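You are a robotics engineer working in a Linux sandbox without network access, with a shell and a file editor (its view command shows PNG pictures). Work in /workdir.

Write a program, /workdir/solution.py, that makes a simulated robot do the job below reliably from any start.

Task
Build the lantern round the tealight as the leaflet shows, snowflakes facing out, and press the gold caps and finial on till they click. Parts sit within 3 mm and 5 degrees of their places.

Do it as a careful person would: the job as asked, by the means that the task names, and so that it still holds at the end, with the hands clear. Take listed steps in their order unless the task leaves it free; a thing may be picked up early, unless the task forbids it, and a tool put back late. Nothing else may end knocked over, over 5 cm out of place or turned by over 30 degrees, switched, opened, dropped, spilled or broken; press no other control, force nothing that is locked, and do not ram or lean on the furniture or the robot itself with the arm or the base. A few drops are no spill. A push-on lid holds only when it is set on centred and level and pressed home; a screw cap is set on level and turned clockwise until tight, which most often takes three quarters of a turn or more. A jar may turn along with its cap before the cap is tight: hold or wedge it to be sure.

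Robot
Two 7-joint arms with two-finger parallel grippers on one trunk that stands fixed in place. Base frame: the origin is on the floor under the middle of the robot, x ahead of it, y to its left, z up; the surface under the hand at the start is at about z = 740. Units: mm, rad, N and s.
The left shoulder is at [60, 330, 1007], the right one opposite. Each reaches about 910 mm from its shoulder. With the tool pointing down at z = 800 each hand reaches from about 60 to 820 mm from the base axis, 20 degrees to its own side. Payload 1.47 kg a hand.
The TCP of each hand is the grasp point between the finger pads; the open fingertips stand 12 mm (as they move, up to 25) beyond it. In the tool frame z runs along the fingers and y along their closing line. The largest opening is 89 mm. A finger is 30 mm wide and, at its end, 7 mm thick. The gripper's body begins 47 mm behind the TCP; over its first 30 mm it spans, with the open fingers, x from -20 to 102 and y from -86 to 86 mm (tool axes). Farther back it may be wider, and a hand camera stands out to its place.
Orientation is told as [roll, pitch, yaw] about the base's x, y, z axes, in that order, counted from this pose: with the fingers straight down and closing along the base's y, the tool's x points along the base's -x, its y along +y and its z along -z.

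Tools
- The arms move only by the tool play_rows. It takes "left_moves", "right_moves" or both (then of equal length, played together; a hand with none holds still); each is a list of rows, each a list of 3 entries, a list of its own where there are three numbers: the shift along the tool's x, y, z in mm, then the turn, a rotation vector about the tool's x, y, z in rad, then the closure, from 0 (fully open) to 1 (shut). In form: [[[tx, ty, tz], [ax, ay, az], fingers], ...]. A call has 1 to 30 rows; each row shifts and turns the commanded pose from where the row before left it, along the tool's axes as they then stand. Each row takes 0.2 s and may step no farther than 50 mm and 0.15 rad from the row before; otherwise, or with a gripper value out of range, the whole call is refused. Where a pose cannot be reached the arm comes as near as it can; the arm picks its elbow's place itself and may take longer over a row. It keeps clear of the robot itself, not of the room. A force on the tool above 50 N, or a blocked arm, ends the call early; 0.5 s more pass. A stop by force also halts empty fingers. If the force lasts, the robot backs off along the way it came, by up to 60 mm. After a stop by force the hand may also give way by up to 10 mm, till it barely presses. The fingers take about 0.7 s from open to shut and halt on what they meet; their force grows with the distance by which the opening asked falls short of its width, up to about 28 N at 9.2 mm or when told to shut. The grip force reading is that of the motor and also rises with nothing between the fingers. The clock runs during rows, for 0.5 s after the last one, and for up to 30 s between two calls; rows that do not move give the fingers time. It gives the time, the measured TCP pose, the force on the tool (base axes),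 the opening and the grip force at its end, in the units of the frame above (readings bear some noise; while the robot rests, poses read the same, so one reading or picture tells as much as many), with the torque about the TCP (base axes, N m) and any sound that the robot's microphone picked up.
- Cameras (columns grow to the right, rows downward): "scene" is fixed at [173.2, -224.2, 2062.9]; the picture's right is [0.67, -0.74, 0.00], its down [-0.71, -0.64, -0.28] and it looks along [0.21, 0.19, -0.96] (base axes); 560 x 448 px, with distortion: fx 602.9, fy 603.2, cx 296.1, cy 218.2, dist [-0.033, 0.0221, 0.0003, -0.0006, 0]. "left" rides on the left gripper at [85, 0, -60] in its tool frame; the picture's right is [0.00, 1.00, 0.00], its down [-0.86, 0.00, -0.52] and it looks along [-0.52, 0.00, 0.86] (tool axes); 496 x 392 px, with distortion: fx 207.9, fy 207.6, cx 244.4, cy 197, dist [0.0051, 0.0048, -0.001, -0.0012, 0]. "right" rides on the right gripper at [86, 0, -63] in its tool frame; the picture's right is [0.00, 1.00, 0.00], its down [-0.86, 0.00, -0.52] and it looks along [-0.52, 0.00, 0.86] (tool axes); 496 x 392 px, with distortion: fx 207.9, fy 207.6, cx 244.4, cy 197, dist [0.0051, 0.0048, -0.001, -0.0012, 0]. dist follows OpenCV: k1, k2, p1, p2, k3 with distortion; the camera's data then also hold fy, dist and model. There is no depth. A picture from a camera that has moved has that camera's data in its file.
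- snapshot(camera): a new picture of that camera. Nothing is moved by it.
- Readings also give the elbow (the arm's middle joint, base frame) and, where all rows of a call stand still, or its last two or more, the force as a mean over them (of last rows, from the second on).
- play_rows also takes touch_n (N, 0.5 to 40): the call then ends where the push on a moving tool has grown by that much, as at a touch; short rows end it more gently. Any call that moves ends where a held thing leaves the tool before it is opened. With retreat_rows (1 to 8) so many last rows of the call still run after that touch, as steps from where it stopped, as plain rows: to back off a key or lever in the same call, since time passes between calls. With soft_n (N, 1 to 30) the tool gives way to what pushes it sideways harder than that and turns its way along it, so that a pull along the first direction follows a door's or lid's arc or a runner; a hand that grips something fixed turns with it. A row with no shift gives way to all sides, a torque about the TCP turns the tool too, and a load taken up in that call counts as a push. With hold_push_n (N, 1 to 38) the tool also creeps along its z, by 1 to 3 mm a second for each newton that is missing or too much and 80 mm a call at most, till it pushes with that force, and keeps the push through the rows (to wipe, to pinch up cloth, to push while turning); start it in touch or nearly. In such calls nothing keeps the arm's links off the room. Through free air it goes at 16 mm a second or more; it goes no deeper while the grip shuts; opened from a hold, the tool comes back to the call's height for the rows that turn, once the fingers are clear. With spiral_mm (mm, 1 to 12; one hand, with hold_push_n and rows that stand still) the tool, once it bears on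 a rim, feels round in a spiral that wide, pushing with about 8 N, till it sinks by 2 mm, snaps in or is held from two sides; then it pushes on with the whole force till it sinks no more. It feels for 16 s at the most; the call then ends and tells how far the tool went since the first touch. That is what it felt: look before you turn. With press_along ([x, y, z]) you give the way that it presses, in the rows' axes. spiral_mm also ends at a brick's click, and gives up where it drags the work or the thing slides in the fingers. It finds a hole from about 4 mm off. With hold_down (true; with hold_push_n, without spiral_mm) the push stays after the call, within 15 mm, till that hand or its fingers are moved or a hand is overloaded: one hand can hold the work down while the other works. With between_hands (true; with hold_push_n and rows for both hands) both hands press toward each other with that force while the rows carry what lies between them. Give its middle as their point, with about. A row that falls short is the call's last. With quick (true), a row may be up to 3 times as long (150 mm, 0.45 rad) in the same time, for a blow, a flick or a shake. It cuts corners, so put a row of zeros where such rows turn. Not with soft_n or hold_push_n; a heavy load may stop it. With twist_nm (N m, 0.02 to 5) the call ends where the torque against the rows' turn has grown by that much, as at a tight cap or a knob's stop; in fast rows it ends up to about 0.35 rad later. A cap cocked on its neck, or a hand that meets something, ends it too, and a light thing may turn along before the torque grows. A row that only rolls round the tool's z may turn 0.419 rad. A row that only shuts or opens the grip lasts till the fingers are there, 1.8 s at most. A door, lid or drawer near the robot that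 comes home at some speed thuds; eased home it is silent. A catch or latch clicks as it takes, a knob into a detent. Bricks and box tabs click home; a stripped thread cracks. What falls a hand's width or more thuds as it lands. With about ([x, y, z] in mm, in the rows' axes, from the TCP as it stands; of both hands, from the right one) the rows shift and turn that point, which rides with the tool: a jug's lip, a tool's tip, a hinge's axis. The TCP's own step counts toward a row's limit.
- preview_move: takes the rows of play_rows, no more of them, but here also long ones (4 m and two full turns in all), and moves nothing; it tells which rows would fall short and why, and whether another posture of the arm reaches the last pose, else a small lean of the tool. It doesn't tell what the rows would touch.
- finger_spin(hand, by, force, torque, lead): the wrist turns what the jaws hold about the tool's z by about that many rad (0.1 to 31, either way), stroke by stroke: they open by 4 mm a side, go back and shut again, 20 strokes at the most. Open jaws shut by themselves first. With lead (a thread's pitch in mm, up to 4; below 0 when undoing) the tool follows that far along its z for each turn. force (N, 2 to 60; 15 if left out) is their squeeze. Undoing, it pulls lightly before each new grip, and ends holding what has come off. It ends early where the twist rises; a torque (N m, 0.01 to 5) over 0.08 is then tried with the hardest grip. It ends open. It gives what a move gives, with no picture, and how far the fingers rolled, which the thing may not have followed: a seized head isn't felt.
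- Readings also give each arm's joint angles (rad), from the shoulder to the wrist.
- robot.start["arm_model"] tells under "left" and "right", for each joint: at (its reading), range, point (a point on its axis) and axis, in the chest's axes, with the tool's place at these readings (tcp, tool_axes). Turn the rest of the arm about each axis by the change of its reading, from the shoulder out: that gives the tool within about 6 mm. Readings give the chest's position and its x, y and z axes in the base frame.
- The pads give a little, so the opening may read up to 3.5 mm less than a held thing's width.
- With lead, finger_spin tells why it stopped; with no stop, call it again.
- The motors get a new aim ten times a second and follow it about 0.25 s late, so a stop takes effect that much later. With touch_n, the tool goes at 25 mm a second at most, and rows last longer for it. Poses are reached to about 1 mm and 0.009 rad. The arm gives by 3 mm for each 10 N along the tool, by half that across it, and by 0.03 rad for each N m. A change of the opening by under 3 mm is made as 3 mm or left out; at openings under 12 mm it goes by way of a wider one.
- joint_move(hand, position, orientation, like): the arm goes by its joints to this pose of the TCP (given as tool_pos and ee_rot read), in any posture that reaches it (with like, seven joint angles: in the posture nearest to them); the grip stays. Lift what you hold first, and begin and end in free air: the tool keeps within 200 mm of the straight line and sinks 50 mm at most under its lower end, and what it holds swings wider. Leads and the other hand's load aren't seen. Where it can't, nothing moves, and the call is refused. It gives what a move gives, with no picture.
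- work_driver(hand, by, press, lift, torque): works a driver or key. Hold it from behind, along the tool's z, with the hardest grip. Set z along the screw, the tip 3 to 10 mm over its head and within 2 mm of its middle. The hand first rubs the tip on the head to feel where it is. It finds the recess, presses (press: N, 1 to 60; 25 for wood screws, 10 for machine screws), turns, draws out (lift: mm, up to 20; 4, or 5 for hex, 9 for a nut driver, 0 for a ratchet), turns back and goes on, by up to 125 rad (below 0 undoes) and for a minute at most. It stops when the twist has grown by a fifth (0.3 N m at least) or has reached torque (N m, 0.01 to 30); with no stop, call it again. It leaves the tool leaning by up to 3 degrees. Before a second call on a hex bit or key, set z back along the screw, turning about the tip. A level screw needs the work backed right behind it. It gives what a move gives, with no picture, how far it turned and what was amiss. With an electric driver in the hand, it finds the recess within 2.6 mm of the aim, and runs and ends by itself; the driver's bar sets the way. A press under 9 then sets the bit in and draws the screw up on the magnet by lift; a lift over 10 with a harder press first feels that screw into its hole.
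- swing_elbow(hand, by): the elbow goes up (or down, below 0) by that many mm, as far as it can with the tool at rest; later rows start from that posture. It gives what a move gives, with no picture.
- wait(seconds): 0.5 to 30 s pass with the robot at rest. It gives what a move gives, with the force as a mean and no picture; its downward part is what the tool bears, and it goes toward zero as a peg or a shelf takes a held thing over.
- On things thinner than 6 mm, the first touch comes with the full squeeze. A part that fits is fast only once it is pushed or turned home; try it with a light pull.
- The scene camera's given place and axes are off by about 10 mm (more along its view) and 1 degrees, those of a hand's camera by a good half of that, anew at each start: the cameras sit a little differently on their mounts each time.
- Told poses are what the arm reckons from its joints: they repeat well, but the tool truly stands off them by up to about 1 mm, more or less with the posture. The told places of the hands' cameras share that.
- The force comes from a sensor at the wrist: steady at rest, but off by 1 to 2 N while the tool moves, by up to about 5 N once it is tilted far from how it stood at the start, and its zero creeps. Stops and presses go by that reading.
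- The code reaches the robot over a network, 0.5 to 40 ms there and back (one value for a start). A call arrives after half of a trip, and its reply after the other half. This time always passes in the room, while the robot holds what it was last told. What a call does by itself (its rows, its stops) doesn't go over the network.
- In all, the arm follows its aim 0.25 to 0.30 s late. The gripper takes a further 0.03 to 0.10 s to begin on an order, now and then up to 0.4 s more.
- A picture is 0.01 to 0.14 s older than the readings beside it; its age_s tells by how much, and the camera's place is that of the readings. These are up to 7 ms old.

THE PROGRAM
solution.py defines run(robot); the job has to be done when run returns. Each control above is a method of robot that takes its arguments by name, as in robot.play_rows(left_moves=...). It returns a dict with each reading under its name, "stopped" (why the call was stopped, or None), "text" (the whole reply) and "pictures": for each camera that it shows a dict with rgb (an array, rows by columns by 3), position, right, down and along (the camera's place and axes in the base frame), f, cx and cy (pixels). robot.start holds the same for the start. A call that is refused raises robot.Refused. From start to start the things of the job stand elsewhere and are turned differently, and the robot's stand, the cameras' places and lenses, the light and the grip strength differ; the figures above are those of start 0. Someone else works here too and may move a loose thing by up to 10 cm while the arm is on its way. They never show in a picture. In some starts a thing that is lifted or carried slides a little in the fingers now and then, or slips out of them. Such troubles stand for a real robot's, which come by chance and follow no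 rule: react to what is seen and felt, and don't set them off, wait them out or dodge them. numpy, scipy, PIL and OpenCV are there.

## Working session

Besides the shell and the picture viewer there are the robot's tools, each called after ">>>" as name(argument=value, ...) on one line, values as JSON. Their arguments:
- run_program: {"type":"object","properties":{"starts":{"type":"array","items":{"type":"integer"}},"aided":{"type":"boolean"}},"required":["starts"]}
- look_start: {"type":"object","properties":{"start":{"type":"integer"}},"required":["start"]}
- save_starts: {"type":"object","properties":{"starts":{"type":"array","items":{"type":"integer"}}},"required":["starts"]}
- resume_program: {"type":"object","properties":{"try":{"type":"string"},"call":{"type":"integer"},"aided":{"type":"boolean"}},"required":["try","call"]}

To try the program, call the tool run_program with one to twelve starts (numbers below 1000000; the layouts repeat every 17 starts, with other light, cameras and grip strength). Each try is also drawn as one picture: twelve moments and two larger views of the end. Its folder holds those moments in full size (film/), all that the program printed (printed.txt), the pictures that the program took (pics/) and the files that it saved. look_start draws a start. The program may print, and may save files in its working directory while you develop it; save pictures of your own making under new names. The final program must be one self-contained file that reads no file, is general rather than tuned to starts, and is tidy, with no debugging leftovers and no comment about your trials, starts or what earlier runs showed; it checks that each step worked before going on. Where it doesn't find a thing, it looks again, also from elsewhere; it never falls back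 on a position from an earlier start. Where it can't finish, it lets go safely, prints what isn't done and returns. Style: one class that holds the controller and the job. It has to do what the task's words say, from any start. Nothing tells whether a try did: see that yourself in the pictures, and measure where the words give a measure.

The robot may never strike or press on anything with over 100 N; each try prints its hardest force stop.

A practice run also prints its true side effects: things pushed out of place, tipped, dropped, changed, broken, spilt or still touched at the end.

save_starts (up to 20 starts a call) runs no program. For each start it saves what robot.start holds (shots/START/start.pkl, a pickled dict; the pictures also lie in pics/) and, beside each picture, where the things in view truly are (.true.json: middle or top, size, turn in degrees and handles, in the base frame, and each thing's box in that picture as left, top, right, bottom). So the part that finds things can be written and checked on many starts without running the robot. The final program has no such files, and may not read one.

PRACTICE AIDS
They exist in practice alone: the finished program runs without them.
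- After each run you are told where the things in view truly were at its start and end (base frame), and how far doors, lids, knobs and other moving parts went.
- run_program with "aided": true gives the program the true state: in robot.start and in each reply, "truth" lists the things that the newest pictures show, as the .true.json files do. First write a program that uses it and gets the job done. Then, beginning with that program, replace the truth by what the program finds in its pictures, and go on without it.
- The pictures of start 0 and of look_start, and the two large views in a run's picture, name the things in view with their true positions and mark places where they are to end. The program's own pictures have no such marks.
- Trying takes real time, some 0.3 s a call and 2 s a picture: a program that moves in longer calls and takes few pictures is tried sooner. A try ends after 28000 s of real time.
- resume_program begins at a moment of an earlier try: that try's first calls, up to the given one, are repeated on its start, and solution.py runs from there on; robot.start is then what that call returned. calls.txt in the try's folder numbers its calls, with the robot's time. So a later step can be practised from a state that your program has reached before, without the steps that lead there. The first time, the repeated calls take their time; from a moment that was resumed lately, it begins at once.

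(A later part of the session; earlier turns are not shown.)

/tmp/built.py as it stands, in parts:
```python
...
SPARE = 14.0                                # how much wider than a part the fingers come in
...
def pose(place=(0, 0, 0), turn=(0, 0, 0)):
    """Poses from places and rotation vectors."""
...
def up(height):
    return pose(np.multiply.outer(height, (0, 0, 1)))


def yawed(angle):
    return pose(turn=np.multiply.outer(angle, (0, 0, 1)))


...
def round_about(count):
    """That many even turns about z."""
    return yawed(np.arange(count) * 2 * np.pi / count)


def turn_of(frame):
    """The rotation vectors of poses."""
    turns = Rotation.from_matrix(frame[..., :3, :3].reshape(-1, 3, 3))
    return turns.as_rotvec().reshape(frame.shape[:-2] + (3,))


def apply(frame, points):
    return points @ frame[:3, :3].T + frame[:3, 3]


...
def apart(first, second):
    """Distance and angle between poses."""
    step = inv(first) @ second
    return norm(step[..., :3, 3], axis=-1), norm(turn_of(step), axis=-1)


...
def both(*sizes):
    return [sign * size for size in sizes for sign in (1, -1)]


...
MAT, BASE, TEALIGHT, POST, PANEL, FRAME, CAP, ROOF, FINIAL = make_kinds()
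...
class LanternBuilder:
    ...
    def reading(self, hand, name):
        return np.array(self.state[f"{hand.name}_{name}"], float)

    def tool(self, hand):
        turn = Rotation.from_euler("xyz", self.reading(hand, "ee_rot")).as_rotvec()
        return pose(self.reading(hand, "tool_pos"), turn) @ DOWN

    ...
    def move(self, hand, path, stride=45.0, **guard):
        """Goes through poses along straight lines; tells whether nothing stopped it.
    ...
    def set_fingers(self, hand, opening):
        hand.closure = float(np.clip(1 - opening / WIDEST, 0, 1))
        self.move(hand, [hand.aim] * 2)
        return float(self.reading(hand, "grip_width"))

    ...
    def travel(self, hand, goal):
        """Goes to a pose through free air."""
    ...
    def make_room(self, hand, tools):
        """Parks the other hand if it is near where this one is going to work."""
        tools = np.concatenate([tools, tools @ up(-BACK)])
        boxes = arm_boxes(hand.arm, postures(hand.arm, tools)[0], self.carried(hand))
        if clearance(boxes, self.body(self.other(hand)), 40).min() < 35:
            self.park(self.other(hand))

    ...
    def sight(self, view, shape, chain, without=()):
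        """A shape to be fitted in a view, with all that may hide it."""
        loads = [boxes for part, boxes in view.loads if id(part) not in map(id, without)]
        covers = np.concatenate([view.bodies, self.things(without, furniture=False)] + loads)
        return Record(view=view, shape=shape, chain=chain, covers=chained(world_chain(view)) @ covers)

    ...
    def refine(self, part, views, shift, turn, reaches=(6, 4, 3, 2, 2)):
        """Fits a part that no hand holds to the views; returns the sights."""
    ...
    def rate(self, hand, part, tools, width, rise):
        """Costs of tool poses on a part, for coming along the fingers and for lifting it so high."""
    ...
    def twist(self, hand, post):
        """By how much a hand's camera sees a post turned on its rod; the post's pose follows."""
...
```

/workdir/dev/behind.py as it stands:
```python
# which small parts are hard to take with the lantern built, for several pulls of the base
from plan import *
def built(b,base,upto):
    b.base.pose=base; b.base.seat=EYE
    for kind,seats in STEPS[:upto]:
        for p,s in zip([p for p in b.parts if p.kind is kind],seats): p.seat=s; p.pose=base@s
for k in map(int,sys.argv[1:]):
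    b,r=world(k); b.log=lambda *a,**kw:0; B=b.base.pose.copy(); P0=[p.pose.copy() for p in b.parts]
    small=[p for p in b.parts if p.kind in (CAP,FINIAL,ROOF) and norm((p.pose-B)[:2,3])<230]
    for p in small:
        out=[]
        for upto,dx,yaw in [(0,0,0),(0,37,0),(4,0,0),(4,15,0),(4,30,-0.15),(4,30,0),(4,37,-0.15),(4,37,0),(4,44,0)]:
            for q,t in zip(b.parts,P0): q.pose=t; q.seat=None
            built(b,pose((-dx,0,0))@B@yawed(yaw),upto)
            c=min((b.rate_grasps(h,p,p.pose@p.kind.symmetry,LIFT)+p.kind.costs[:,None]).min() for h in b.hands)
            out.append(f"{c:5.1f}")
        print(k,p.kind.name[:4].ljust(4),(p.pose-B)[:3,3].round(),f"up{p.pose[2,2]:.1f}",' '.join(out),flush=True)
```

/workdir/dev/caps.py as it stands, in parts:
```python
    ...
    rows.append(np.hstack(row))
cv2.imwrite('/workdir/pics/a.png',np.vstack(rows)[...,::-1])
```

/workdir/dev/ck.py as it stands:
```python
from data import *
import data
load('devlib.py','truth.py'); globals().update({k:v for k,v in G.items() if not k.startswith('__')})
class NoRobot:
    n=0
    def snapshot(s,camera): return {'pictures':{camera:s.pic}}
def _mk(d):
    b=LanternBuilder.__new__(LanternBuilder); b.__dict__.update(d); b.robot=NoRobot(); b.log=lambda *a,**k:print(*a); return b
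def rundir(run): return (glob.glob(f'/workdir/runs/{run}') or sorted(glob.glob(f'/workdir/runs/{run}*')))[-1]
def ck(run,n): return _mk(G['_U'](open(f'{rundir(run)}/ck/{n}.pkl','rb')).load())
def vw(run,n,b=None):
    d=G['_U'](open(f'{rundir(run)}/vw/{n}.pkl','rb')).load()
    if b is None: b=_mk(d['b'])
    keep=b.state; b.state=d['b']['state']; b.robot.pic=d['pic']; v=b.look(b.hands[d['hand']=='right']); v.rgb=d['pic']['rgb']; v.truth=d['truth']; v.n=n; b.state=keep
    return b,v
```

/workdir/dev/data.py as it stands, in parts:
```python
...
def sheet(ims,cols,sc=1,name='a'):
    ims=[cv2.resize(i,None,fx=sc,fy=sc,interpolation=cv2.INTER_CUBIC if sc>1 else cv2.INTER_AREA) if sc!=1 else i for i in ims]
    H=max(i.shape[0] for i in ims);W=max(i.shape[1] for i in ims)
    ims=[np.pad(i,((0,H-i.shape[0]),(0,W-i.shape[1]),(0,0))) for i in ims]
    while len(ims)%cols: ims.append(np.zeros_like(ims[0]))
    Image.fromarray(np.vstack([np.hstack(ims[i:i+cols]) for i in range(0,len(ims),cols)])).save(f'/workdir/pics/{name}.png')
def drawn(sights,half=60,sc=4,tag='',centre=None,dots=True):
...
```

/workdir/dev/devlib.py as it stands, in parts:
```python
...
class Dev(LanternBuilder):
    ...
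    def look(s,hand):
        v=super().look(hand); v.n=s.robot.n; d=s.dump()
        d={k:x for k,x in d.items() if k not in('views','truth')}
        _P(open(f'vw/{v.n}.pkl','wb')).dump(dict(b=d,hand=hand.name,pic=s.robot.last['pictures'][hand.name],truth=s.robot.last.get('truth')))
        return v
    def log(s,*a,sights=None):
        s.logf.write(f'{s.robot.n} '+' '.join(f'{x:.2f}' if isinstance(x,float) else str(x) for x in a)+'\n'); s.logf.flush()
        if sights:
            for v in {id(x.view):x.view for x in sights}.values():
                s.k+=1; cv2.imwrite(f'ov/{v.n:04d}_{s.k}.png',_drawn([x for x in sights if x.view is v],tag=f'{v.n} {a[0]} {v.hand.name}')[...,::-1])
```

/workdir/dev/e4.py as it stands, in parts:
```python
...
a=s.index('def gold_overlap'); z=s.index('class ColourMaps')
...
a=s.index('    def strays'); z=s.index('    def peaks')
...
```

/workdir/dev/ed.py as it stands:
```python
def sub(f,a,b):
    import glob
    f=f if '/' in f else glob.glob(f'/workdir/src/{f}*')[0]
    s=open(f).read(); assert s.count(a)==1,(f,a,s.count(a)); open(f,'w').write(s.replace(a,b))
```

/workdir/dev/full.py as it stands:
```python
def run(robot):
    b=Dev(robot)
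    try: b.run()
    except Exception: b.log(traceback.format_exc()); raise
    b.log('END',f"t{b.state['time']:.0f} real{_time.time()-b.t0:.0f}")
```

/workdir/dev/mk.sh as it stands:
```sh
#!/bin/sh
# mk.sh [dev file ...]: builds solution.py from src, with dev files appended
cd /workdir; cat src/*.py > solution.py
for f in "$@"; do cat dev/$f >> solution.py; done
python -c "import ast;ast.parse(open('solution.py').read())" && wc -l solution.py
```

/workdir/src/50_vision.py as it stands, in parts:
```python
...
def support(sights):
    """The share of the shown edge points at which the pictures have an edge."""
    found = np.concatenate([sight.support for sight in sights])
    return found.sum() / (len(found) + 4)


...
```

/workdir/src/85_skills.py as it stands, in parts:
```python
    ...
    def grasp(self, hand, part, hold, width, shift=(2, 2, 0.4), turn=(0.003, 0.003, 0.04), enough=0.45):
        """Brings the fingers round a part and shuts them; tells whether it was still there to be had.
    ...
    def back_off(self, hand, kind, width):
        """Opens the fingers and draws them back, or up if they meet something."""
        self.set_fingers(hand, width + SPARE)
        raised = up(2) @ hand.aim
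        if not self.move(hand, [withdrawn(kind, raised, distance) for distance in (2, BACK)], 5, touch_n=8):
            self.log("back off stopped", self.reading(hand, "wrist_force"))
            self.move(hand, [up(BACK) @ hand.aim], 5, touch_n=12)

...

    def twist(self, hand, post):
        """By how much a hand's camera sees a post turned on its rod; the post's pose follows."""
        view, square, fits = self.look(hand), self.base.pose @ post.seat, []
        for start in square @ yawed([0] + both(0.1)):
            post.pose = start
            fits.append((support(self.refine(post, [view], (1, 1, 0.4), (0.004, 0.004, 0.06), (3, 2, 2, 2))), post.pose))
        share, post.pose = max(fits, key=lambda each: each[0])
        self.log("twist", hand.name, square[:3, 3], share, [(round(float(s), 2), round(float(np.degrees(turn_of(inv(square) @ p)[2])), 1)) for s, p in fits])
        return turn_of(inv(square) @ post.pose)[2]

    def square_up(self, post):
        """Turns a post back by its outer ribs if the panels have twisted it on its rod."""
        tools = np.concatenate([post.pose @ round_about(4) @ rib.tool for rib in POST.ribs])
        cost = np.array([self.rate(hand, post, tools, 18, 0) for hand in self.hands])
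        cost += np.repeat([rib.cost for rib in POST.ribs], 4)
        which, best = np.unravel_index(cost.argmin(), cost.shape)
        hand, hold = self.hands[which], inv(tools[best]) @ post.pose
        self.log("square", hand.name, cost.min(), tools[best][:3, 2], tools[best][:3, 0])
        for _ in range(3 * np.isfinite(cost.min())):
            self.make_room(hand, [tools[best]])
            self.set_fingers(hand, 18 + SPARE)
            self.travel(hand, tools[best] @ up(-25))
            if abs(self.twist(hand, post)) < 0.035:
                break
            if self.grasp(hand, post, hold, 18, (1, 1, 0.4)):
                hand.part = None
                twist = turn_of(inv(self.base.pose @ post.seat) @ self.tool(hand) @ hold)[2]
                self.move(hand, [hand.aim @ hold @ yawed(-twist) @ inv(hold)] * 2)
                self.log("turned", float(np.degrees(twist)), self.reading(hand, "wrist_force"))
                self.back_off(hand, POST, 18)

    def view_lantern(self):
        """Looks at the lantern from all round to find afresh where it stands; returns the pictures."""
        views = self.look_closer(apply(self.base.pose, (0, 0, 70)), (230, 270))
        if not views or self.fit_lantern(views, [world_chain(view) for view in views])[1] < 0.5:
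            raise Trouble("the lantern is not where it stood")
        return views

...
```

```bash
cd /workdir; sed -n '/def loose/,$p' src/75_finding.py | head -n 250; grep -n "def " src/75_finding.py
```

```text
    def loose(self, kind):
        return [part for part in self.parts if part.kind is kind and part.seat is None]

    def missing(self, kind):
        """How many parts of a kind are not known to be anywhere."""
        return max(0, len(SEATS[kind.name]) - sum(part.kind is kind for part in self.parts))

    def lose(self, part):
        """Forgets where a part is, but for where to start looking."""
        for hand in self.hands:
            if hand.part is part:
                part.pose, hand.part = self.tool(hand) @ hand.hold, None
        self.parts = [other for other in self.parts if other is not part]
        self.last_seen = apply(part.pose, part.kind.middle)

    def unexplained(self, views, kind):
        """The views without the colours of the room, and of known things that look like this kind."""
        alike = [grown(part.pose @ part.kind.boxes, 1.5) for part in self.parts
                 if set(kind.colours) & set(part.kind.colours)]
        alike = np.concatenate(alike + [grown(self.holders, 2)] * (kind is FRAME) + [self.holders[:0]])
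        result = []
        for view in views:
            colours, beyond = colours_of(view).copy(), ~silhouette(view, grown(self.mat.pose @ MAT.boxes, -2))
            broad = cv2.morphologyEx(np.uint8(beyond & (colours != LIGHT)), cv2.MORPH_OPEN, np.ones((25, 25))) > 0
            room = silhouette(view, np.array(self.clutter)) | np.isin(colours, (LIGHT, WOOD)) | broad & (colours == GREY)
            colours[(beyond & room | silhouette(view, alike)) & np.isin(colours, kind.colours)] = HIDDEN
            result.append(Record(**{**vars(view), "colours": colours}))
        return result

    def at_seat(self, kind, seat, views, enough):
        """The part that the views show on a seat, or None."""
        goal, tint = self.base.pose @ seat, 2 * (kind in (CAP, FINIAL, TEALIGHT))
        (score, part), *raised = [self.identify([(kind, up(height) @ goal)], views, (0.5, 0.5, 1), 0.008, tint)
                                  for height in (0.5, 5, 10)]
        self.log("at seat", kind.name, float(score), part and (part.pose - goal)[:3, 3], [round(float(o), 2) for o, _ in raised])
        if score > max(enough, *(other - 0.1 for other, _ in raised)) and -5.5 < (part.pose - goal)[2, 3] < 3.4:
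            return part
        return None

    def area(self, spot=None):
        """Middle and half sizes of the part of the table that lies round the mat, or round a spot."""
        low, high = self.mat.pose[:2, 3] - MAT_HALF - (50, 130), self.mat.pose[:2, 3] + MAT_HALF + 130
        if spot is not None:
            low, high = (np.clip(spot[:2].clip(low, high) + reach, low, high) for reach in (-150, 150))
        return (low + high) / 2, (high - low) / 2

    def search_views(self, kind, views, area):
        """Looks for missing parts of a kind in pictures: on their seats, at rest as they come, then fallen."""
        for seat in SEATS[kind.name]:
            part = self.missing(kind) > 0 and not self.filled(kind, seat) and self.at_seat(kind, seat, views, 0.62)
            if part:
                if kind not in (CAP, FINIAL):
                    part.seat, part.pose = seat, self.base.pose @ seat
                self.parts.append(part)
        known = len(self.parts)
        if kind in (CAP, FINIAL):
            self.find_gold(ColourMaps(self.unexplained(views, kind), *area))
        elif self.missing(kind) > 0:
            plain = self.unexplained(views, kind) if kind in (POST, PANEL) else views
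            self.find(kind, ColourMaps(plain, *area), self.missing(kind), 130 * (plain is views))
        if self.missing(kind) > 0:
            self.find_fallen(kind, views, area)
        for panel in self.parts[known:] * (kind is PANEL):
            self.face_snowflakes(panel, views)

    def search(self, kind):
        """Looks for missing parts of a kind: round where one was last, then all over the table."""
        spot, self.last_seen = self.last_seen, None
        if spot is not None:
            spot[2] = (spot[2] + 2 * self.ground(spot)) / 3
            self.search_views(kind, self.look_closer(spot, (270, 320), 4), self.area(spot))
        for shift in (0,) if self.loose(kind) else (0, 40):
            if self.missing(kind):
                if shift and kind in (CAP, FINIAL):
                    self.parts = [part for part in self.parts if part.seat is not None or GOLD not in part.kind.colours]
                self.search_views(kind, [view for hand in self.hands for view in self.survey(hand, shift)], self.area())

4:    def on_mat(self, points, margin=0.0):
7:    def ground(self, point):
11:    def nearest(self, views, point, count):
17:    def find_leaflet(self, views):
32:    def map_room(self, views, height):
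47:    def candidates(self, kind, rests, maps, count, beyond=0):
57:    def free(self, part):
63:    def resting(self, part):
72:    def best_fit(self, kind, starts, views):
82:    def look_closer(self, point, distances, count=3):
90:    def find(self, kind, maps, count, beyond):
108:    def greenness(self, panel, views):
119:    def face_snowflakes(self, panel, views):
128:    def identify(self, guesses, views, shift, turn, tint=2.0):
133:        def trial(kind, start, reaches):
147:    def shake_fit(self, part, views, tint):
158:    def look_over(self, part, distances, count=3):
165:    def identify_gold(self, place, views):
178:    def find_gold(self, maps):
193:    def best_stray(self, kind, views, middle, half):
201:    def find_fallen(self, kind, views, area):
217:    def calibrate(self):
241:    def take_stock(self, views):
257:    def loose(self, kind):
260:    def missing(self, kind):
264:    def lose(self, part):
272:    def unexplained(self, views, kind):
286:    def at_seat(self, kind, seat, views, enough):
296:    def area(self, spot=None):
303:    def search_views(self, kind, views, area):
322:    def search(self, kind):
```

```bash
cd /workdir/dev; python - <<'E'
import cv2,numpy as np,glob
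from ck import *
ims=[]
for n in (378,381,384,396,399,412):
    b,v=vw('044_start103',n)
    im=cv2.resize(v.rgb[60:330,110:380,::-1],(400,400),interpolation=cv2.INTER_CUBIC); cv2.putText(im,str(n),(4,18),0,0.6,(0,255,255),2); ims.append(im)
cv2.imwrite('/workdir/pics/a.png',np.vstack([np.hstack(ims[:3]),np.hstack(ims[3:])]))
E
sed -n 189,201p ../runs/044_start103/log.txt | cut -c1-140; grep -h "twist" ../runs/044*/log.txt | awk '{print $(NF-6),$(NF-5),$(NF-4),$(NF-3),$(NF-2),$(NF-1),$NF}' | sort | head -n 70
```

```text
384 twist right [ 624.8 -215.9  764.8] 0.76 [(0.69, -6.8), (0.76, 6.6), (0.71, -7.6)]
387 sight post right 0.55 102 0.05
389 sight post right 0.58 99 0.13
390 width 18.90
391 turned 5.34 [ 2.2  1.7 -0.2]
396 twist right [ 624.8 -215.9  764.8] 0.50 [(0.5, -0.7), (0.47, 0.8), (0.48, -4.8)]
396 square right 3.43 [ 0. -0. -1.] [ 1.  -0.1  0. ]
399 twist right [ 632.1 -124.2  764.8] 0.48 [(0.48, 2.0), (0.47, 3.0), (0.45, -0.5)]
402 sight post right 0.66 129 2.19
404 sight post right 0.66 124 0.46
406 width 17.90
407 turned 0.34 [-0.3  0.   0. ]
412 twist right [ 632.1 -124.2  764.8] 0.74 [(0.45, -0.1), (0.43, 0.9), (0.74, -0.8)]
0.48 [(0.48, 2.0), (0.47, 3.0), (0.45, -0.5)]
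0.50 [(0.5, -0.7), (0.47, 0.8), (0.48, -4.8)]
0.56 [(0.55, 2.1), (0.56, 2.3), (0.52, 0.9)]
0.56 [(0.56, -0.9), (0.52, -0.2), (0.55, -1.9)]
0.61 [(0.61, -0.7), (0.58, 5.2), (0.61, -1.5)]
0.62 [(0.6, -0.0), (0.59, 1.1), (0.62, -1.7)]
0.62 [(0.62, -0.9), (0.62, 0.1), (0.62, -1.6)]
0.65 [(0.65, 1.0), (0.65, 1.8), (0.65, 0.0)]
0.66 [(0.66, -2.2), (0.66, -1.8), (0.66, -2.7)]
0.68 [(0.67, 0.0), (0.67, 0.6), (0.68, -0.5)]
0.68 [(0.68, 1.2), (0.68, 1.5), (0.68, -4.2)]
0.68 [(0.68, 1.3), (0.68, 1.9), (0.68, 0.3)]
0.69 [(0.69, 1.6), (0.69, 2.2), (0.69, 0.6)]
0.70 [(0.7, 0.1), (0.69, 0.7), (0.7, -6.4)]
0.71 [(0.68, -3.4), (0.71, -3.1), (0.68, -3.7)]
0.71 [(0.71, -0.9), (0.71, -0.3), (0.71, -1.4)]
0.72 [(0.64, -0.2), (0.64, 0.4), (0.72, -1.8)]
0.72 [(0.72, -0.5), (0.7, 0.2), (0.72, -5.2)]
0.74 [(0.45, -0.1), (0.43, 0.9), (0.74, -0.8)]
0.74 [(0.73, 0.9), (0.71, 1.2), (0.74, -4.9)]
0.74 [(0.74, -0.5), (0.74, 0.4), (0.69, -1.5)]
0.75 [(0.75, 0.7), (0.73, 1.2), (0.68, -3.9)]
0.76 [(0.69, -6.8), (0.76, 6.6), (0.71, -7.6)]
0.77 [(0.74, -0.4), (0.73, 0.6), (0.77, -1.7)]
0.77 [(0.77, -0.4), (0.75, -0.1), (0.77, -0.7)]
0.77 [(0.77, -1.1), (0.77, -0.5), (0.77, -1.6)]
0.77 [(0.77, 2.1), (0.76, 3.0), (0.74, 1.4)]
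0.81 [(0.78, 1.2), (0.78, 2.2), (0.81, 0.7)]
0.81 [(0.8, -2.2), (0.79, -1.5), (0.81, -3.0)]
0.82 [(0.81, 0.3), (0.82, 0.6), (0.82, -0.1)]
0.82 [(0.82, 1.5), (0.81, 2.1), (0.81, 1.0)]
0.83 [(0.83, 0.6), (0.82, 1.0), (0.83, 0.3)]
0.85 [(0.84, -0.6), (0.83, -0.2), (0.85, -1.0)]
0.85 [(0.84, -2.6), (0.83, -2.2), (0.85, -3.0)]
0.85 [(0.85, -0.6), (0.85, -0.3), (0.85, -0.9)]
0.88 [(0.88, -0.5), (0.88, -0.2), (0.88, -0.9)]
0.89 [(0.86, 0.3), (0.89, 0.8), (0.85, -0.4)]
0.89 [(0.89, -0.6), (0.79, 4.6), (0.89, -0.9)]
0.89 [(0.89, 0.2), (0.89, 0.6), (0.85, -1.9)]
0.90 [(0.9, -2.6), (0.9, -2.4), (0.9, -3.0)]
0.91 [(0.91, 0.8), (0.91, 1.2), (0.91, 0.5)]
0.92 [(0.91, -0.4), (0.91, 0.1), (0.92, -0.9)]
0.92 [(0.91, -2.1), (0.91, -1.8), (0.92, -2.4)]
0.92 [(0.92, -0.2), (0.91, 0.1), (0.91, -0.6)]
0.92 [(0.92, -1.4), (0.91, -0.7), (0.92, -1.7)]
0.92 [(0.92, 0.0), (0.92, 0.4), (0.92, -0.3)]
0.92 [(0.92, 0.0), (0.92, 0.6), (0.91, -0.5)]
0.92 [(0.92, 0.4), (0.92, 0.7), (0.92, 0.0)]
0.93 [(0.92, -2.1), (0.93, -1.6), (0.91, -5.2)]
0.93 [(0.92, 1.3), (0.93, 1.6), (0.8, -3.0)]
0.93 [(0.93, -0.1), (0.92, 0.4), (0.92, -0.5)]
0.93 [(0.93, -0.4), (0.93, -0.1), (0.9, -2.9)]
0.93 [(0.93, -3.7), (0.82, 4.8), (0.93, -4.0)]
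0.93 [(0.93, -7.9), (0.79, 5.0), (0.93, -8.3)]
0.94 [(0.94, -0.6), (0.84, 4.8), (0.93, -1.0)]
0.94 [(0.94, 4.7), (0.92, 6.0), (0.93, 4.1)]
0.95 [(0.94, -0.0), (0.95, 0.3), (0.94, -0.4)]
0.95 [(0.95, -1.2), (0.95, -0.9), (0.95, -1.5)]
0.95 [(0.95, 0.1), (0.95, 0.5), (0.94, -0.4)]
0.97 [(0.97, -0.0), (0.97, 0.3), (0.97, -1.3)]
```

View /workdir/pics/a.png

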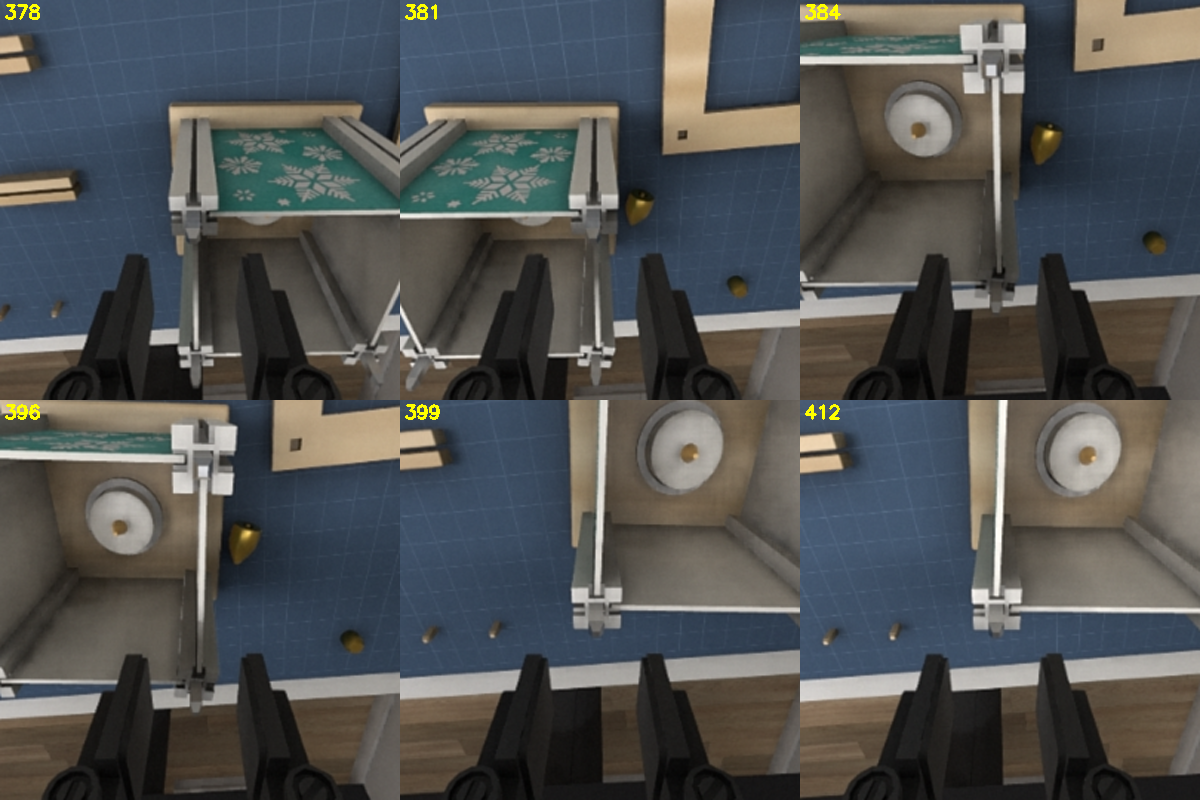

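```bash
cd /workdir/dev; awk '($1>=376 && $1<=413)' ../runs/044_start103/trace.txt | cut -c1-130; cat > /tmp/t.py <<'E'
import sys; sys.path.insert(0,'/workdir/dev')
from ck import *
ims=[]
for n in (378,384,387,389,396,399):
    b,v=vw('044_start103',n); post=min([p for p in b.parts if p.kind is POST],key=lambda p:norm((p.pose-v.tool)[:2,3]))
    print(n,post.pose[:3,3].round(),v.tool[:3,3].round(),v.tool[:3,0].round(2))
    post.pose=b.base.pose@post.seat
    s=[b.sight(v,POST.shape,G['world_chain'](v)+[G['link'](post.pose)],[post])]
    ims.append(drawn(s,half=50,sc=4))
sheet(ims,3)
E
python /tmp/t.py
```

```text
376 t724.4 play_rows right 2 {} [647.2, -98.3, 952.6] F[-0.2, -0.8, 0.1] w32.0  
377 t727.2 play_rows right 11 {} [704.4, -130.1, 904.8] F[-0.3, -0.4, 0.1] w32.0  
378 snap right
379 t728.2 play_rows right 2 {} [704.3, -130.0, 904.9] F[-0.2, -0.4, 0.0] w32.0  
380 t730.6 play_rows right 9 {} [697.4, -221.8, 904.8] F[-0.1, -0.3, -0.1] w32.0  
381 snap right
382 t731.7 play_rows right 2 {} [697.4, -221.7, 904.7] F[-0.1, -0.3, 0.0] w32.0  
383 t733.1 play_rows right 4 {} [643.4, -217.1, 904.7] F[-0.1, -0.3, -0.1] w32.0  
384 snap right
385 t734.1 play_rows right 2 {} [643.6, -217.1, 904.8] F[-0.2, -0.3, -0.2] w32.0  
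386 t735.2 play_rows right 3 {} [645.0, -217.5, 930.2] F[-0.3, -0.2, -0.2] w32.0  
387 snap right
388 t738.0 play_rows right 11 {'touch_n': 5} [644.6, -217.9, 879.3] F[-0.3, -0.3, 0.0] w32.0  
389 snap right
390 t739.5 play_rows right 2 {} [644.7, -217.1, 879.7] F[0.8, 1.9, 0.1] w18.9  
391 t740.4 play_rows right 2 {} [644.7, -219.3, 879.7] F[2.2, 1.7, -0.2] w18.9  
392 t741.5 play_rows right 2 {} [644.3, -219.6, 879.4] F[-0.2, -0.2, 0.0] w32.3  
393 t744.2 play_rows right 11 {'touch_n': 8} [644.0, -219.7, 931.8] F[0.0, -0.3, -0.1] w32.3  
394 t745.1 play_rows right 2 {} [644.0, -219.7, 931.3] F[-0.1, -0.3, -0.1] w32.3  
395 t746.3 play_rows right 3 {} [643.6, -217.6, 905.1] F[-0.2, -0.3, -0.1] w32.3  
396 snap right
397 t747.4 play_rows right 2 {} [643.7, -217.6, 905.4] F[-0.2, -0.4, -0.2] w32.3  
398 t749.8 play_rows right 9 {} [612.9, -122.4, 904.3] F[-0.3, -0.1, 0.1] w32.3  
399 snap right
400 t750.8 play_rows right 2 {} [612.9, -122.4, 904.4] F[-0.3, -0.1, 0.0] w32.3  
401 t752.0 play_rows right 3 {} [613.6, -124.3, 929.9] F[-0.1, -0.6, -0.1] w32.3  
402 snap right
403 t754.8 play_rows right 11 {'touch_n': 5} [616.5, -123.8, 879.4] F[-0.2, -0.4, 0.0] w32.3  
404 snap right
405 t755.6 play_rows right 1 {} [615.5, -123.4, 879.4] F[-0.2, -0.1, 0.1] w32.3  
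406 t756.7 play_rows right 2 {} [615.5, -123.4, 879.4] F[-0.3, -0.1, 0.1] w17.9  
407 t757.6 play_rows right 2 {} [615.5, -123.3, 879.4] F[-0.3, 0.0, 0.0] w17.9  
408 t758.8 play_rows right 2 {} [615.5, -123.3, 879.4] F[-0.2, -0.2, 0.0] w32.0  
409 t761.5 play_rows right 11 {'touch_n': 8} [615.6, -123.3, 931.8] F[-0.1, -0.1, -0.3] w32.0  
410 t762.4 play_rows right 2 {} [615.6, -123.3, 931.8] F[-0.1, -0.2, -0.2] w32.0  
411 t763.6 play_rows right 3 {} [613.3, -122.1, 905.0] F[-0.3, -0.1, -0.1] w32.0  
412 snap right
413 t764.8 play_rows right 2 {} [613.4, -122.2, 905.1] F[-0.3, 0.0, -0.1] w40.0  
378 [ 724. -132.  765.] [ 704. -130.  905.] [ 1.  -0.1 -0. ]
384 [ 625. -216.  765.] [ 643. -217.  905.] [ 1.  -0.1 -0. ]
387 [ 625. -218.  765.] [ 645. -218.  930.] [ 1.  0. -0.]
389 [ 626. -218.  765.] [ 645. -218.  879.] [1. 0. 0.]
396 [ 625. -218.  765.] [ 644. -218.  905.] [ 1.  -0.1 -0. ]
399 [ 632. -124.  765.] [ 613. -122.  904.] [ 1.  -0.1 -0. ]
```

View /workdir/pics/a.png

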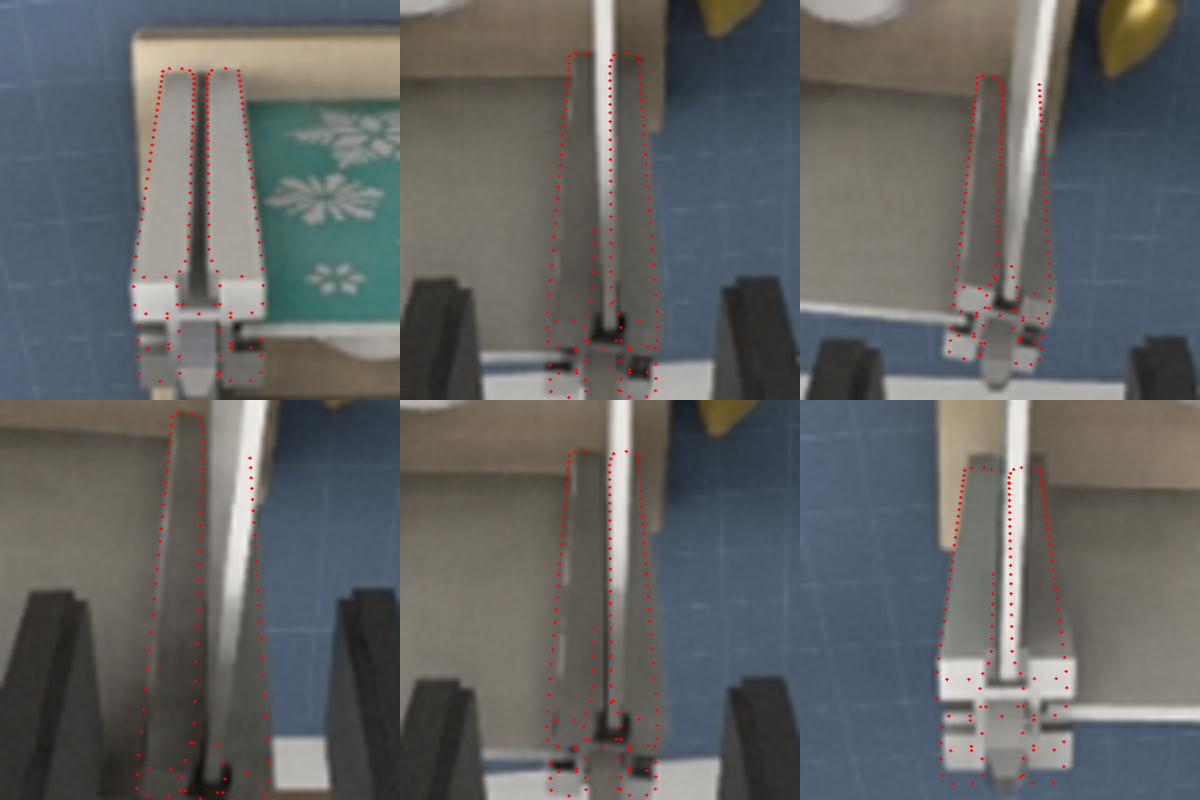

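```bash
cd /workdir/dev; cat > /tmp/t.py <<'E'
import sys,re; sys.path.insert(0,'/workdir/dev')
from ck import *
ims=[]
for d in sorted(glob.glob('/workdir/runs/044_*')):
    run=d.split('/')[-1]; L=[l for l in open(d+'/log.txt') if ' twist ' in l]
    for l in L:
        n=int(l.split()[0]); b,v=vw(run,n); b.look=lambda h:v
        for post in [p for p in b.parts if p.kind is POST]:
            x=(inv(v.tool)@post.pose@up(100))[:3,3]
            if 45<x[0]<115 and abs(x[1])<25:
                out=[]; b.log=lambda *a,**k:out.append(a)
                b.twist(v.hand,post)
                old=[k.split('[(')[1].strip() for k in L if norm(np.array(re.findall(r'[-\d.]+',k.split('[')[1])[:2],float)-post.pose[:2,3])<8]
                print(run[4:],n,x.round(),out[0][-1],'| oblique',[o[:38] for o in old][:1])
E
python /tmp/t.py
```

```text
start101 296 [111.   0.  39.] [(0.48, 1.6), (0.68, 5.6), (0.57, -2.5)] | oblique ['0.84, -2.6), (0.83, -2.2), (0.85, -3.0']
start101 308 [111.   0.  39.] [(0.76, -2.3), (0.76, -1.8), (0.77, -2.8)] | oblique ['0.84, -2.6), (0.83, -2.2), (0.85, -3.0']
start101 311 [73. -1. 41.] [(0.71, 0.9), (0.7, 1.1), (0.58, -1.6)] | oblique ['0.92, 1.3), (0.93, 1.6), (0.8, -3.0)]']
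start103 384 [73.  0. 40.] [(0.83, 0.2), (0.83, 0.3), (0.83, 0.1)] | oblique ['0.94, -0.0), (0.95, 0.3), (0.94, -0.4)']
start103 396 [73. -1. 40.] [(0.38, -4.4), (0.4, 5.4), (0.4, -4.8)] | oblique ['0.94, -0.0), (0.95, 0.3), (0.94, -0.4)']
start103 399 [111.   0.  39.] [(0.61, 0.2), (0.59, 5.0), (0.3, -7.7)] | oblique ['0.91, 0.8), (0.91, 1.2), (0.91, 0.5)]']
start103 412 [111.   0.  41.] [(0.61, -2.0), (0.58, 4.1), (0.35, -6.5)] | oblique ['0.91, 0.8), (0.91, 1.2), (0.91, 0.5)]']
start111 336 [74. -0. 41.] [(0.9, 0.1), (0.9, 0.2), (0.89, -0.0)] | oblique ['0.89, 0.2), (0.89, 0.6), (0.85, -1.9)]']
start111 339 [72.  0. 39.] [(0.88, -2.9), (0.87, -2.8), (0.88, -3.1)] | oblique ['0.9, -2.6), (0.9, -2.4), (0.9, -3.0)]']
start113 316 [73. -0. 40.] [(0.85, 2.0), (0.85, 2.1), (0.85, 1.9)] | oblique ['0.82, 1.5), (0.81, 2.1), (0.81, 1.0)]']
start113 319 [73. -0. 40.] [(0.83, -8.4), (0.32, 5.9), (0.83, -8.6)] | oblique ['0.93, -7.9), (0.79, 5.0), (0.93, -8.3)']
start113 331 [73.  0. 40.] [(0.37, -3.1), (0.45, 3.0), (0.83, -8.8)] | oblique ['0.93, -7.9), (0.79, 5.0), (0.93, -8.3)']
start86 355 [73. -0. 40.] [(0.86, -0.3), (0.86, -0.2), (0.87, -0.4)] | oblique ['0.94, 4.7), (0.92, 6.0), (0.93, 4.1)]']
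start86 367 [73.  0. 40.] [(0.85, -0.4), (0.84, -0.3), (0.85, -0.5)] | oblique ['0.94, 4.7), (0.92, 6.0), (0.93, 4.1)]']
start88 313 [73. -0. 40.] [(0.92, -1.5), (0.92, -1.3), (0.92, -1.6)] | oblique ['0.92, -2.1), (0.93, -1.6), (0.91, -5.2']
start88 325 [73. -1. 40.] [(0.87, -1.7), (0.87, -1.6), (0.88, -1.8)] | oblique ['0.92, -2.1), (0.93, -1.6), (0.91, -5.2']
start88 337 [73. -0. 40.] [(0.88, -2.1), (0.88, -2.0), (0.88, -2.2)] | oblique ['0.92, -2.1), (0.93, -1.6), (0.91, -5.2']
start88 343 [73. -0. 40.] [(0.88, -0.2), (0.88, -0.1), (0.89, -0.3)] | oblique ['0.88, -0.5), (0.88, -0.2), (0.88, -0.9']
start89 316 [73.  0. 40.] [(0.92, 0.5), (0.91, 0.6), (0.91, 0.4)] | oblique ['0.92, 0.4), (0.92, 0.7), (0.92, 0.0)]']
start89 322 [73. -0. 40.] [(0.89, 0.1), (0.9, 0.2), (0.9, -0.0)] | oblique ['0.97, -0.0), (0.97, 0.3), (0.97, -1.3)']
start92 287 [73. -1. 40.] [(0.87, 0.7), (0.86, 0.8), (0.88, 0.6)] | oblique ['0.92, 0.0), (0.92, 0.6), (0.91, -0.5)]']
start92 290 [73.  0. 39.] [(0.88, -3.3), (0.87, -3.2), (0.87, -3.4)] | oblique ['0.93, -3.7), (0.82, 4.8), (0.93, -4.0)']
start94 307 [73.  0. 39.] [(0.89, 1.2), (0.89, 1.3), (0.89, 1.1)] | oblique ['0.65, 1.0), (0.65, 1.8), (0.65, 0.0)]']
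start94 319 [73. -0. 40.] [(0.84, 1.2), (0.84, 1.3), (0.85, 1.0)] | oblique ['0.65, 1.0), (0.65, 1.8), (0.65, 0.0)]']
start94 328 [73.  0. 40.] [(0.82, -1.4), (0.83, -1.3), (0.82, -1.5)] | oblique ['0.95, -1.2), (0.95, -0.9), (0.95, -1.5']
start95 327 [73.  1. 39.] [(0.87, -0.2), (0.86, -0.1), (0.87, -0.2)] | oblique ['0.93, -0.4), (0.93, -0.1), (0.9, -2.9)']
start95 333 [73. -0. 39.] [(0.84, -0.4), (0.82, -0.3), (0.85, -0.6)] | oblique ['0.84, -0.6), (0.83, -0.2), (0.85, -1.0']
start95 345 [73.  0. 40.] [(0.9, -0.5), (0.91, -0.5), (0.9, -0.6)] | oblique ['0.84, -0.6), (0.83, -0.2), (0.85, -1.0']
start96 322 [111.  -1.  40.] [(0.66, 0.2), (0.62, 1.4), (0.76, -1.0)] | oblique ['0.81, 0.3), (0.82, 0.6), (0.82, -0.1)]']
start96 328 [72. -1. 40.] [(0.88, -0.2), (0.89, -0.1), (0.88, -0.3)] | oblique ['0.92, 0.0), (0.92, 0.4), (0.92, -0.3)]']
start96 340 [73.  0. 40.] [(0.91, -0.0), (0.91, 0.1), (0.91, -0.2)] | oblique ['0.92, 0.0), (0.92, 0.4), (0.92, -0.3)]']
```

```bash
cd /workdir/dev; cat > e.py <<'E'
from ed import sub
s=open('/workdir/src/85_skills.py').read()
a=s.index('    def twist(self'); z=s.index('    def view_lantern')
s=s[:a]+'''    def twist(self, hand, post):
        """By how much a hand's camera sees a post turned on its rod, or None; the post's pose follows."""
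        view, square, fits = self.look(hand), self.base.pose @ post.seat, []
        for x, y, yaw in product([0] + both(2), [0] + both(2), [0] + both(0.11)):
            post.pose = square @ pose((x, y, 0), (0, 0, yaw))
            fits.append((support(self.refine(post, [view], (1, 1, 0.4), (0.004, 0.004, 0.08), (4, 3, 2, 2))), post.pose))
        share, post.pose = max(fits, key=lambda each: each[0])
        self.log("twist", hand.name, square[:3, 3], share, (post.pose - square)[:2, 3], [(round(float(s), 2), round(float(np.degrees(turn_of(inv(square) @ p)[2])), 1)) for s, p in sorted(fits, key=lambda e: -e[0])[::4][:4]])
        return turn_of(inv(square) @ post.pose)[2] if share > 0.6 else None

    def square_up(self, post):
        """Looks at a post from above, and turns it back by its outer ribs if the panels have twisted it on its rod."""
        tools = np.concatenate([post.pose @ round_about(4) @ rib.tool for rib in POST.ribs])
        holds, overhead = inv(tools) @ post.pose, tools.copy()
        overhead[:, :3, 3] = apply(post.pose, (0, 0, 100))
        overhead = overhead @ pose((-73, 0, -45))
        cost = np.array([self.rate(hand, post, tools, 18, 0) + self.rate(hand, post, overhead, 18, 0)
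                         for hand in self.hands]) + np.repeat([2 * rib.cost for rib in POST.ribs], 4)
        for _ in range(4 * np.isfinite(cost.min())):
            which, best = np.unravel_index(cost.argmin(), cost.shape)
            hand, hold = self.hands[which], holds[best]
            self.log("square", hand.name, cost.min(), tools[best][:3, 2], tools[best][:3, 0], hold[:3, 3])
            self.make_room(hand, [tools[best], overhead[best]])
            self.set_fingers(hand, 18 + SPARE)
            self.travel(hand, overhead[best])
            twist = self.twist(hand, post)
            if twist is None:
                cost[which, apart(tools[best], tools)[1] < 0.1] += 10
            elif abs(twist) < 0.035:
                break
            elif self.grasp(hand, post, hold, 18, (0.5, 0.5, 0.4), 0.003, 0.3):
                hand.part = None
                self.move(hand, [hand.aim @ hold @ yawed(-twist) @ inv(hold)] * 2)
                self.log("turned", float(np.degrees(twist)), self.reading(hand, "wrist_force"))
                self.back_off(hand, POST, 18)

'''+s[z:]
open('/workdir/src/85_skills.py','w').write(s)
E
python e.py; sh mk.sh devlib.py full.py; sed -i 's/45<x\[0\]<115/45<x[0]<90/; s/| oblique.*$/'"'"')/' /tmp/t.py; sed -i "s/out\[0\]\[-1\],'')/out[0][-2],out[0][-1])/" /tmp/t.py; time python /tmp/t.py | grep "103\|113\|101\|start94"; sed -n '/^def link/,/^def chained/p' ../src/50_vision.py
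```

```text
2267 solution.py
start101 311 [73. -1. 41.] [-1.8  0.2] [(0.85, 1.7), (0.71, 2.1), (0.64, 1.4), (0.59, -3.7)]
start103 384 [73.  0. 40.] [ 0.5 -0.3] [(0.83, 0.2), (0.83, 0.2), (0.74, 1.2), (0.48, -1.3)]
start103 396 [73. -1. 40.] [ 0.3 -3.7] [(0.75, -2.0), (0.53, 10.2), (0.48, -1.9), (0.46, 1.8)]
start113 316 [73. -0. 40.] [ 0.3 -0.1] [(0.85, 2.0), (0.85, 1.8), (0.84, 2.0), (0.52, 5.4)]
start113 319 [73. -0. 40.] [ 0.4 -0.7] [(0.84, -8.4), (0.82, -8.6), (0.53, -0.2), (0.46, 4.6)]
start113 331 [73.  0. 40.] [ 0.  -0.4] [(0.85, -8.8), (0.81, -8.9), (0.52, -2.2), (0.47, 6.4)]
start94 307 [73.  0. 39.] [0.1 0.4] [(0.89, 1.2), (0.89, 1.3), (0.89, 1.1), (0.57, 11.5)]
start94 319 [73. -0. 40.] [0.  0.2] [(0.85, 1.1), (0.85, 1.3), (0.84, 1.2), (0.55, 12.9)]
start94 328 [73.  0. 40.] [-0.   0.2] [(0.83, -0.8), (0.82, -1.5), (0.81, -1.4), (0.56, 5.5)]
def link(value, shift=0.0, turn=0.0):
    """A pose in a chain, which a fit may change by about that much along and about its axes."""
    sigma = np.r_[np.ones(3) * shift, np.ones(3) * turn]
    return Record(pose=value, prior=value, sigma=sigma, spread=sigma)


def chained(chain):
real	0m9.890s
user	0m10.009s
sys	0m0.036s
```

```bash
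cd /workdir/dev; cat > e.py <<'E'
from ed import sub
sub('85','''                hand.part = None
                self.move(hand, [hand.aim @ hold @ yawed(-twist)''','''                hand.part = None
                twist = turn_of(inv(self.base.pose @ post.seat) @ self.tool(hand) @ hold)[2]
                self.move(hand, [hand.aim @ hold @ yawed(-twist)''')
E
python e.py; sh mk.sh devlib.py full.py; sed -i 's/\[(0,0,0),(0,37,0).*\]:/[(0,20,0),(0,25,0),(0,30,-0.15),(0,30,0.15),(0,30,0),(0,34,-0.08),(0,34,0.08),(0,37,0),(0,42,0)]:/' behind.py; (timeout 550 python behind.py 0 3 8 > /tmp/b1.txt 2>&1 &) ; timeout 550 python behind.py 9 1 11 > /tmp/b2.txt 2>&1; sleep 15; cat /tmp/b1.txt /tmp/b2.txt; grep -h "lantern base middle" ../runs/04[4]*/printed.txt | head -1
```

```text
2268 solution.py
0 cap  [ 138. -103.   -8.] up1.0   4.9   4.9   4.6   4.5   4.6   4.5   4.5   4.6   4.5
3 cap  [ -83. -150.    0.] up1.0   1.5   1.5   1.5   1.5   1.5   1.5   1.5   1.5   1.5
3 fini [105.  75.  10.] up0.0   4.5   4.5   3.6   3.3   3.3   3.3   3.3   3.3   3.3
8 cap  [140. -19.  -8.] up1.0   inf   inf   7.5   inf   inf   5.3   6.2   5.3   5.3
9 cap  [100. -14.   0.] up1.0   6.2   5.2   5.1   inf   4.0   4.0   4.1   4.0   4.0
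9 fini [ -74. -155.   10.] up0.0   3.4   3.4   3.4   3.4   3.4   3.4   3.4   3.4   3.4
1 fini [-49. -89.  10.] up0.0   5.8   5.8   4.1   inf   5.8   4.1   7.7   5.5   5.1
11 cap  [-115. -140.    0.] up1.0   1.6   1.6   1.6   1.6   1.6   1.6   1.6   1.6   1.6
```

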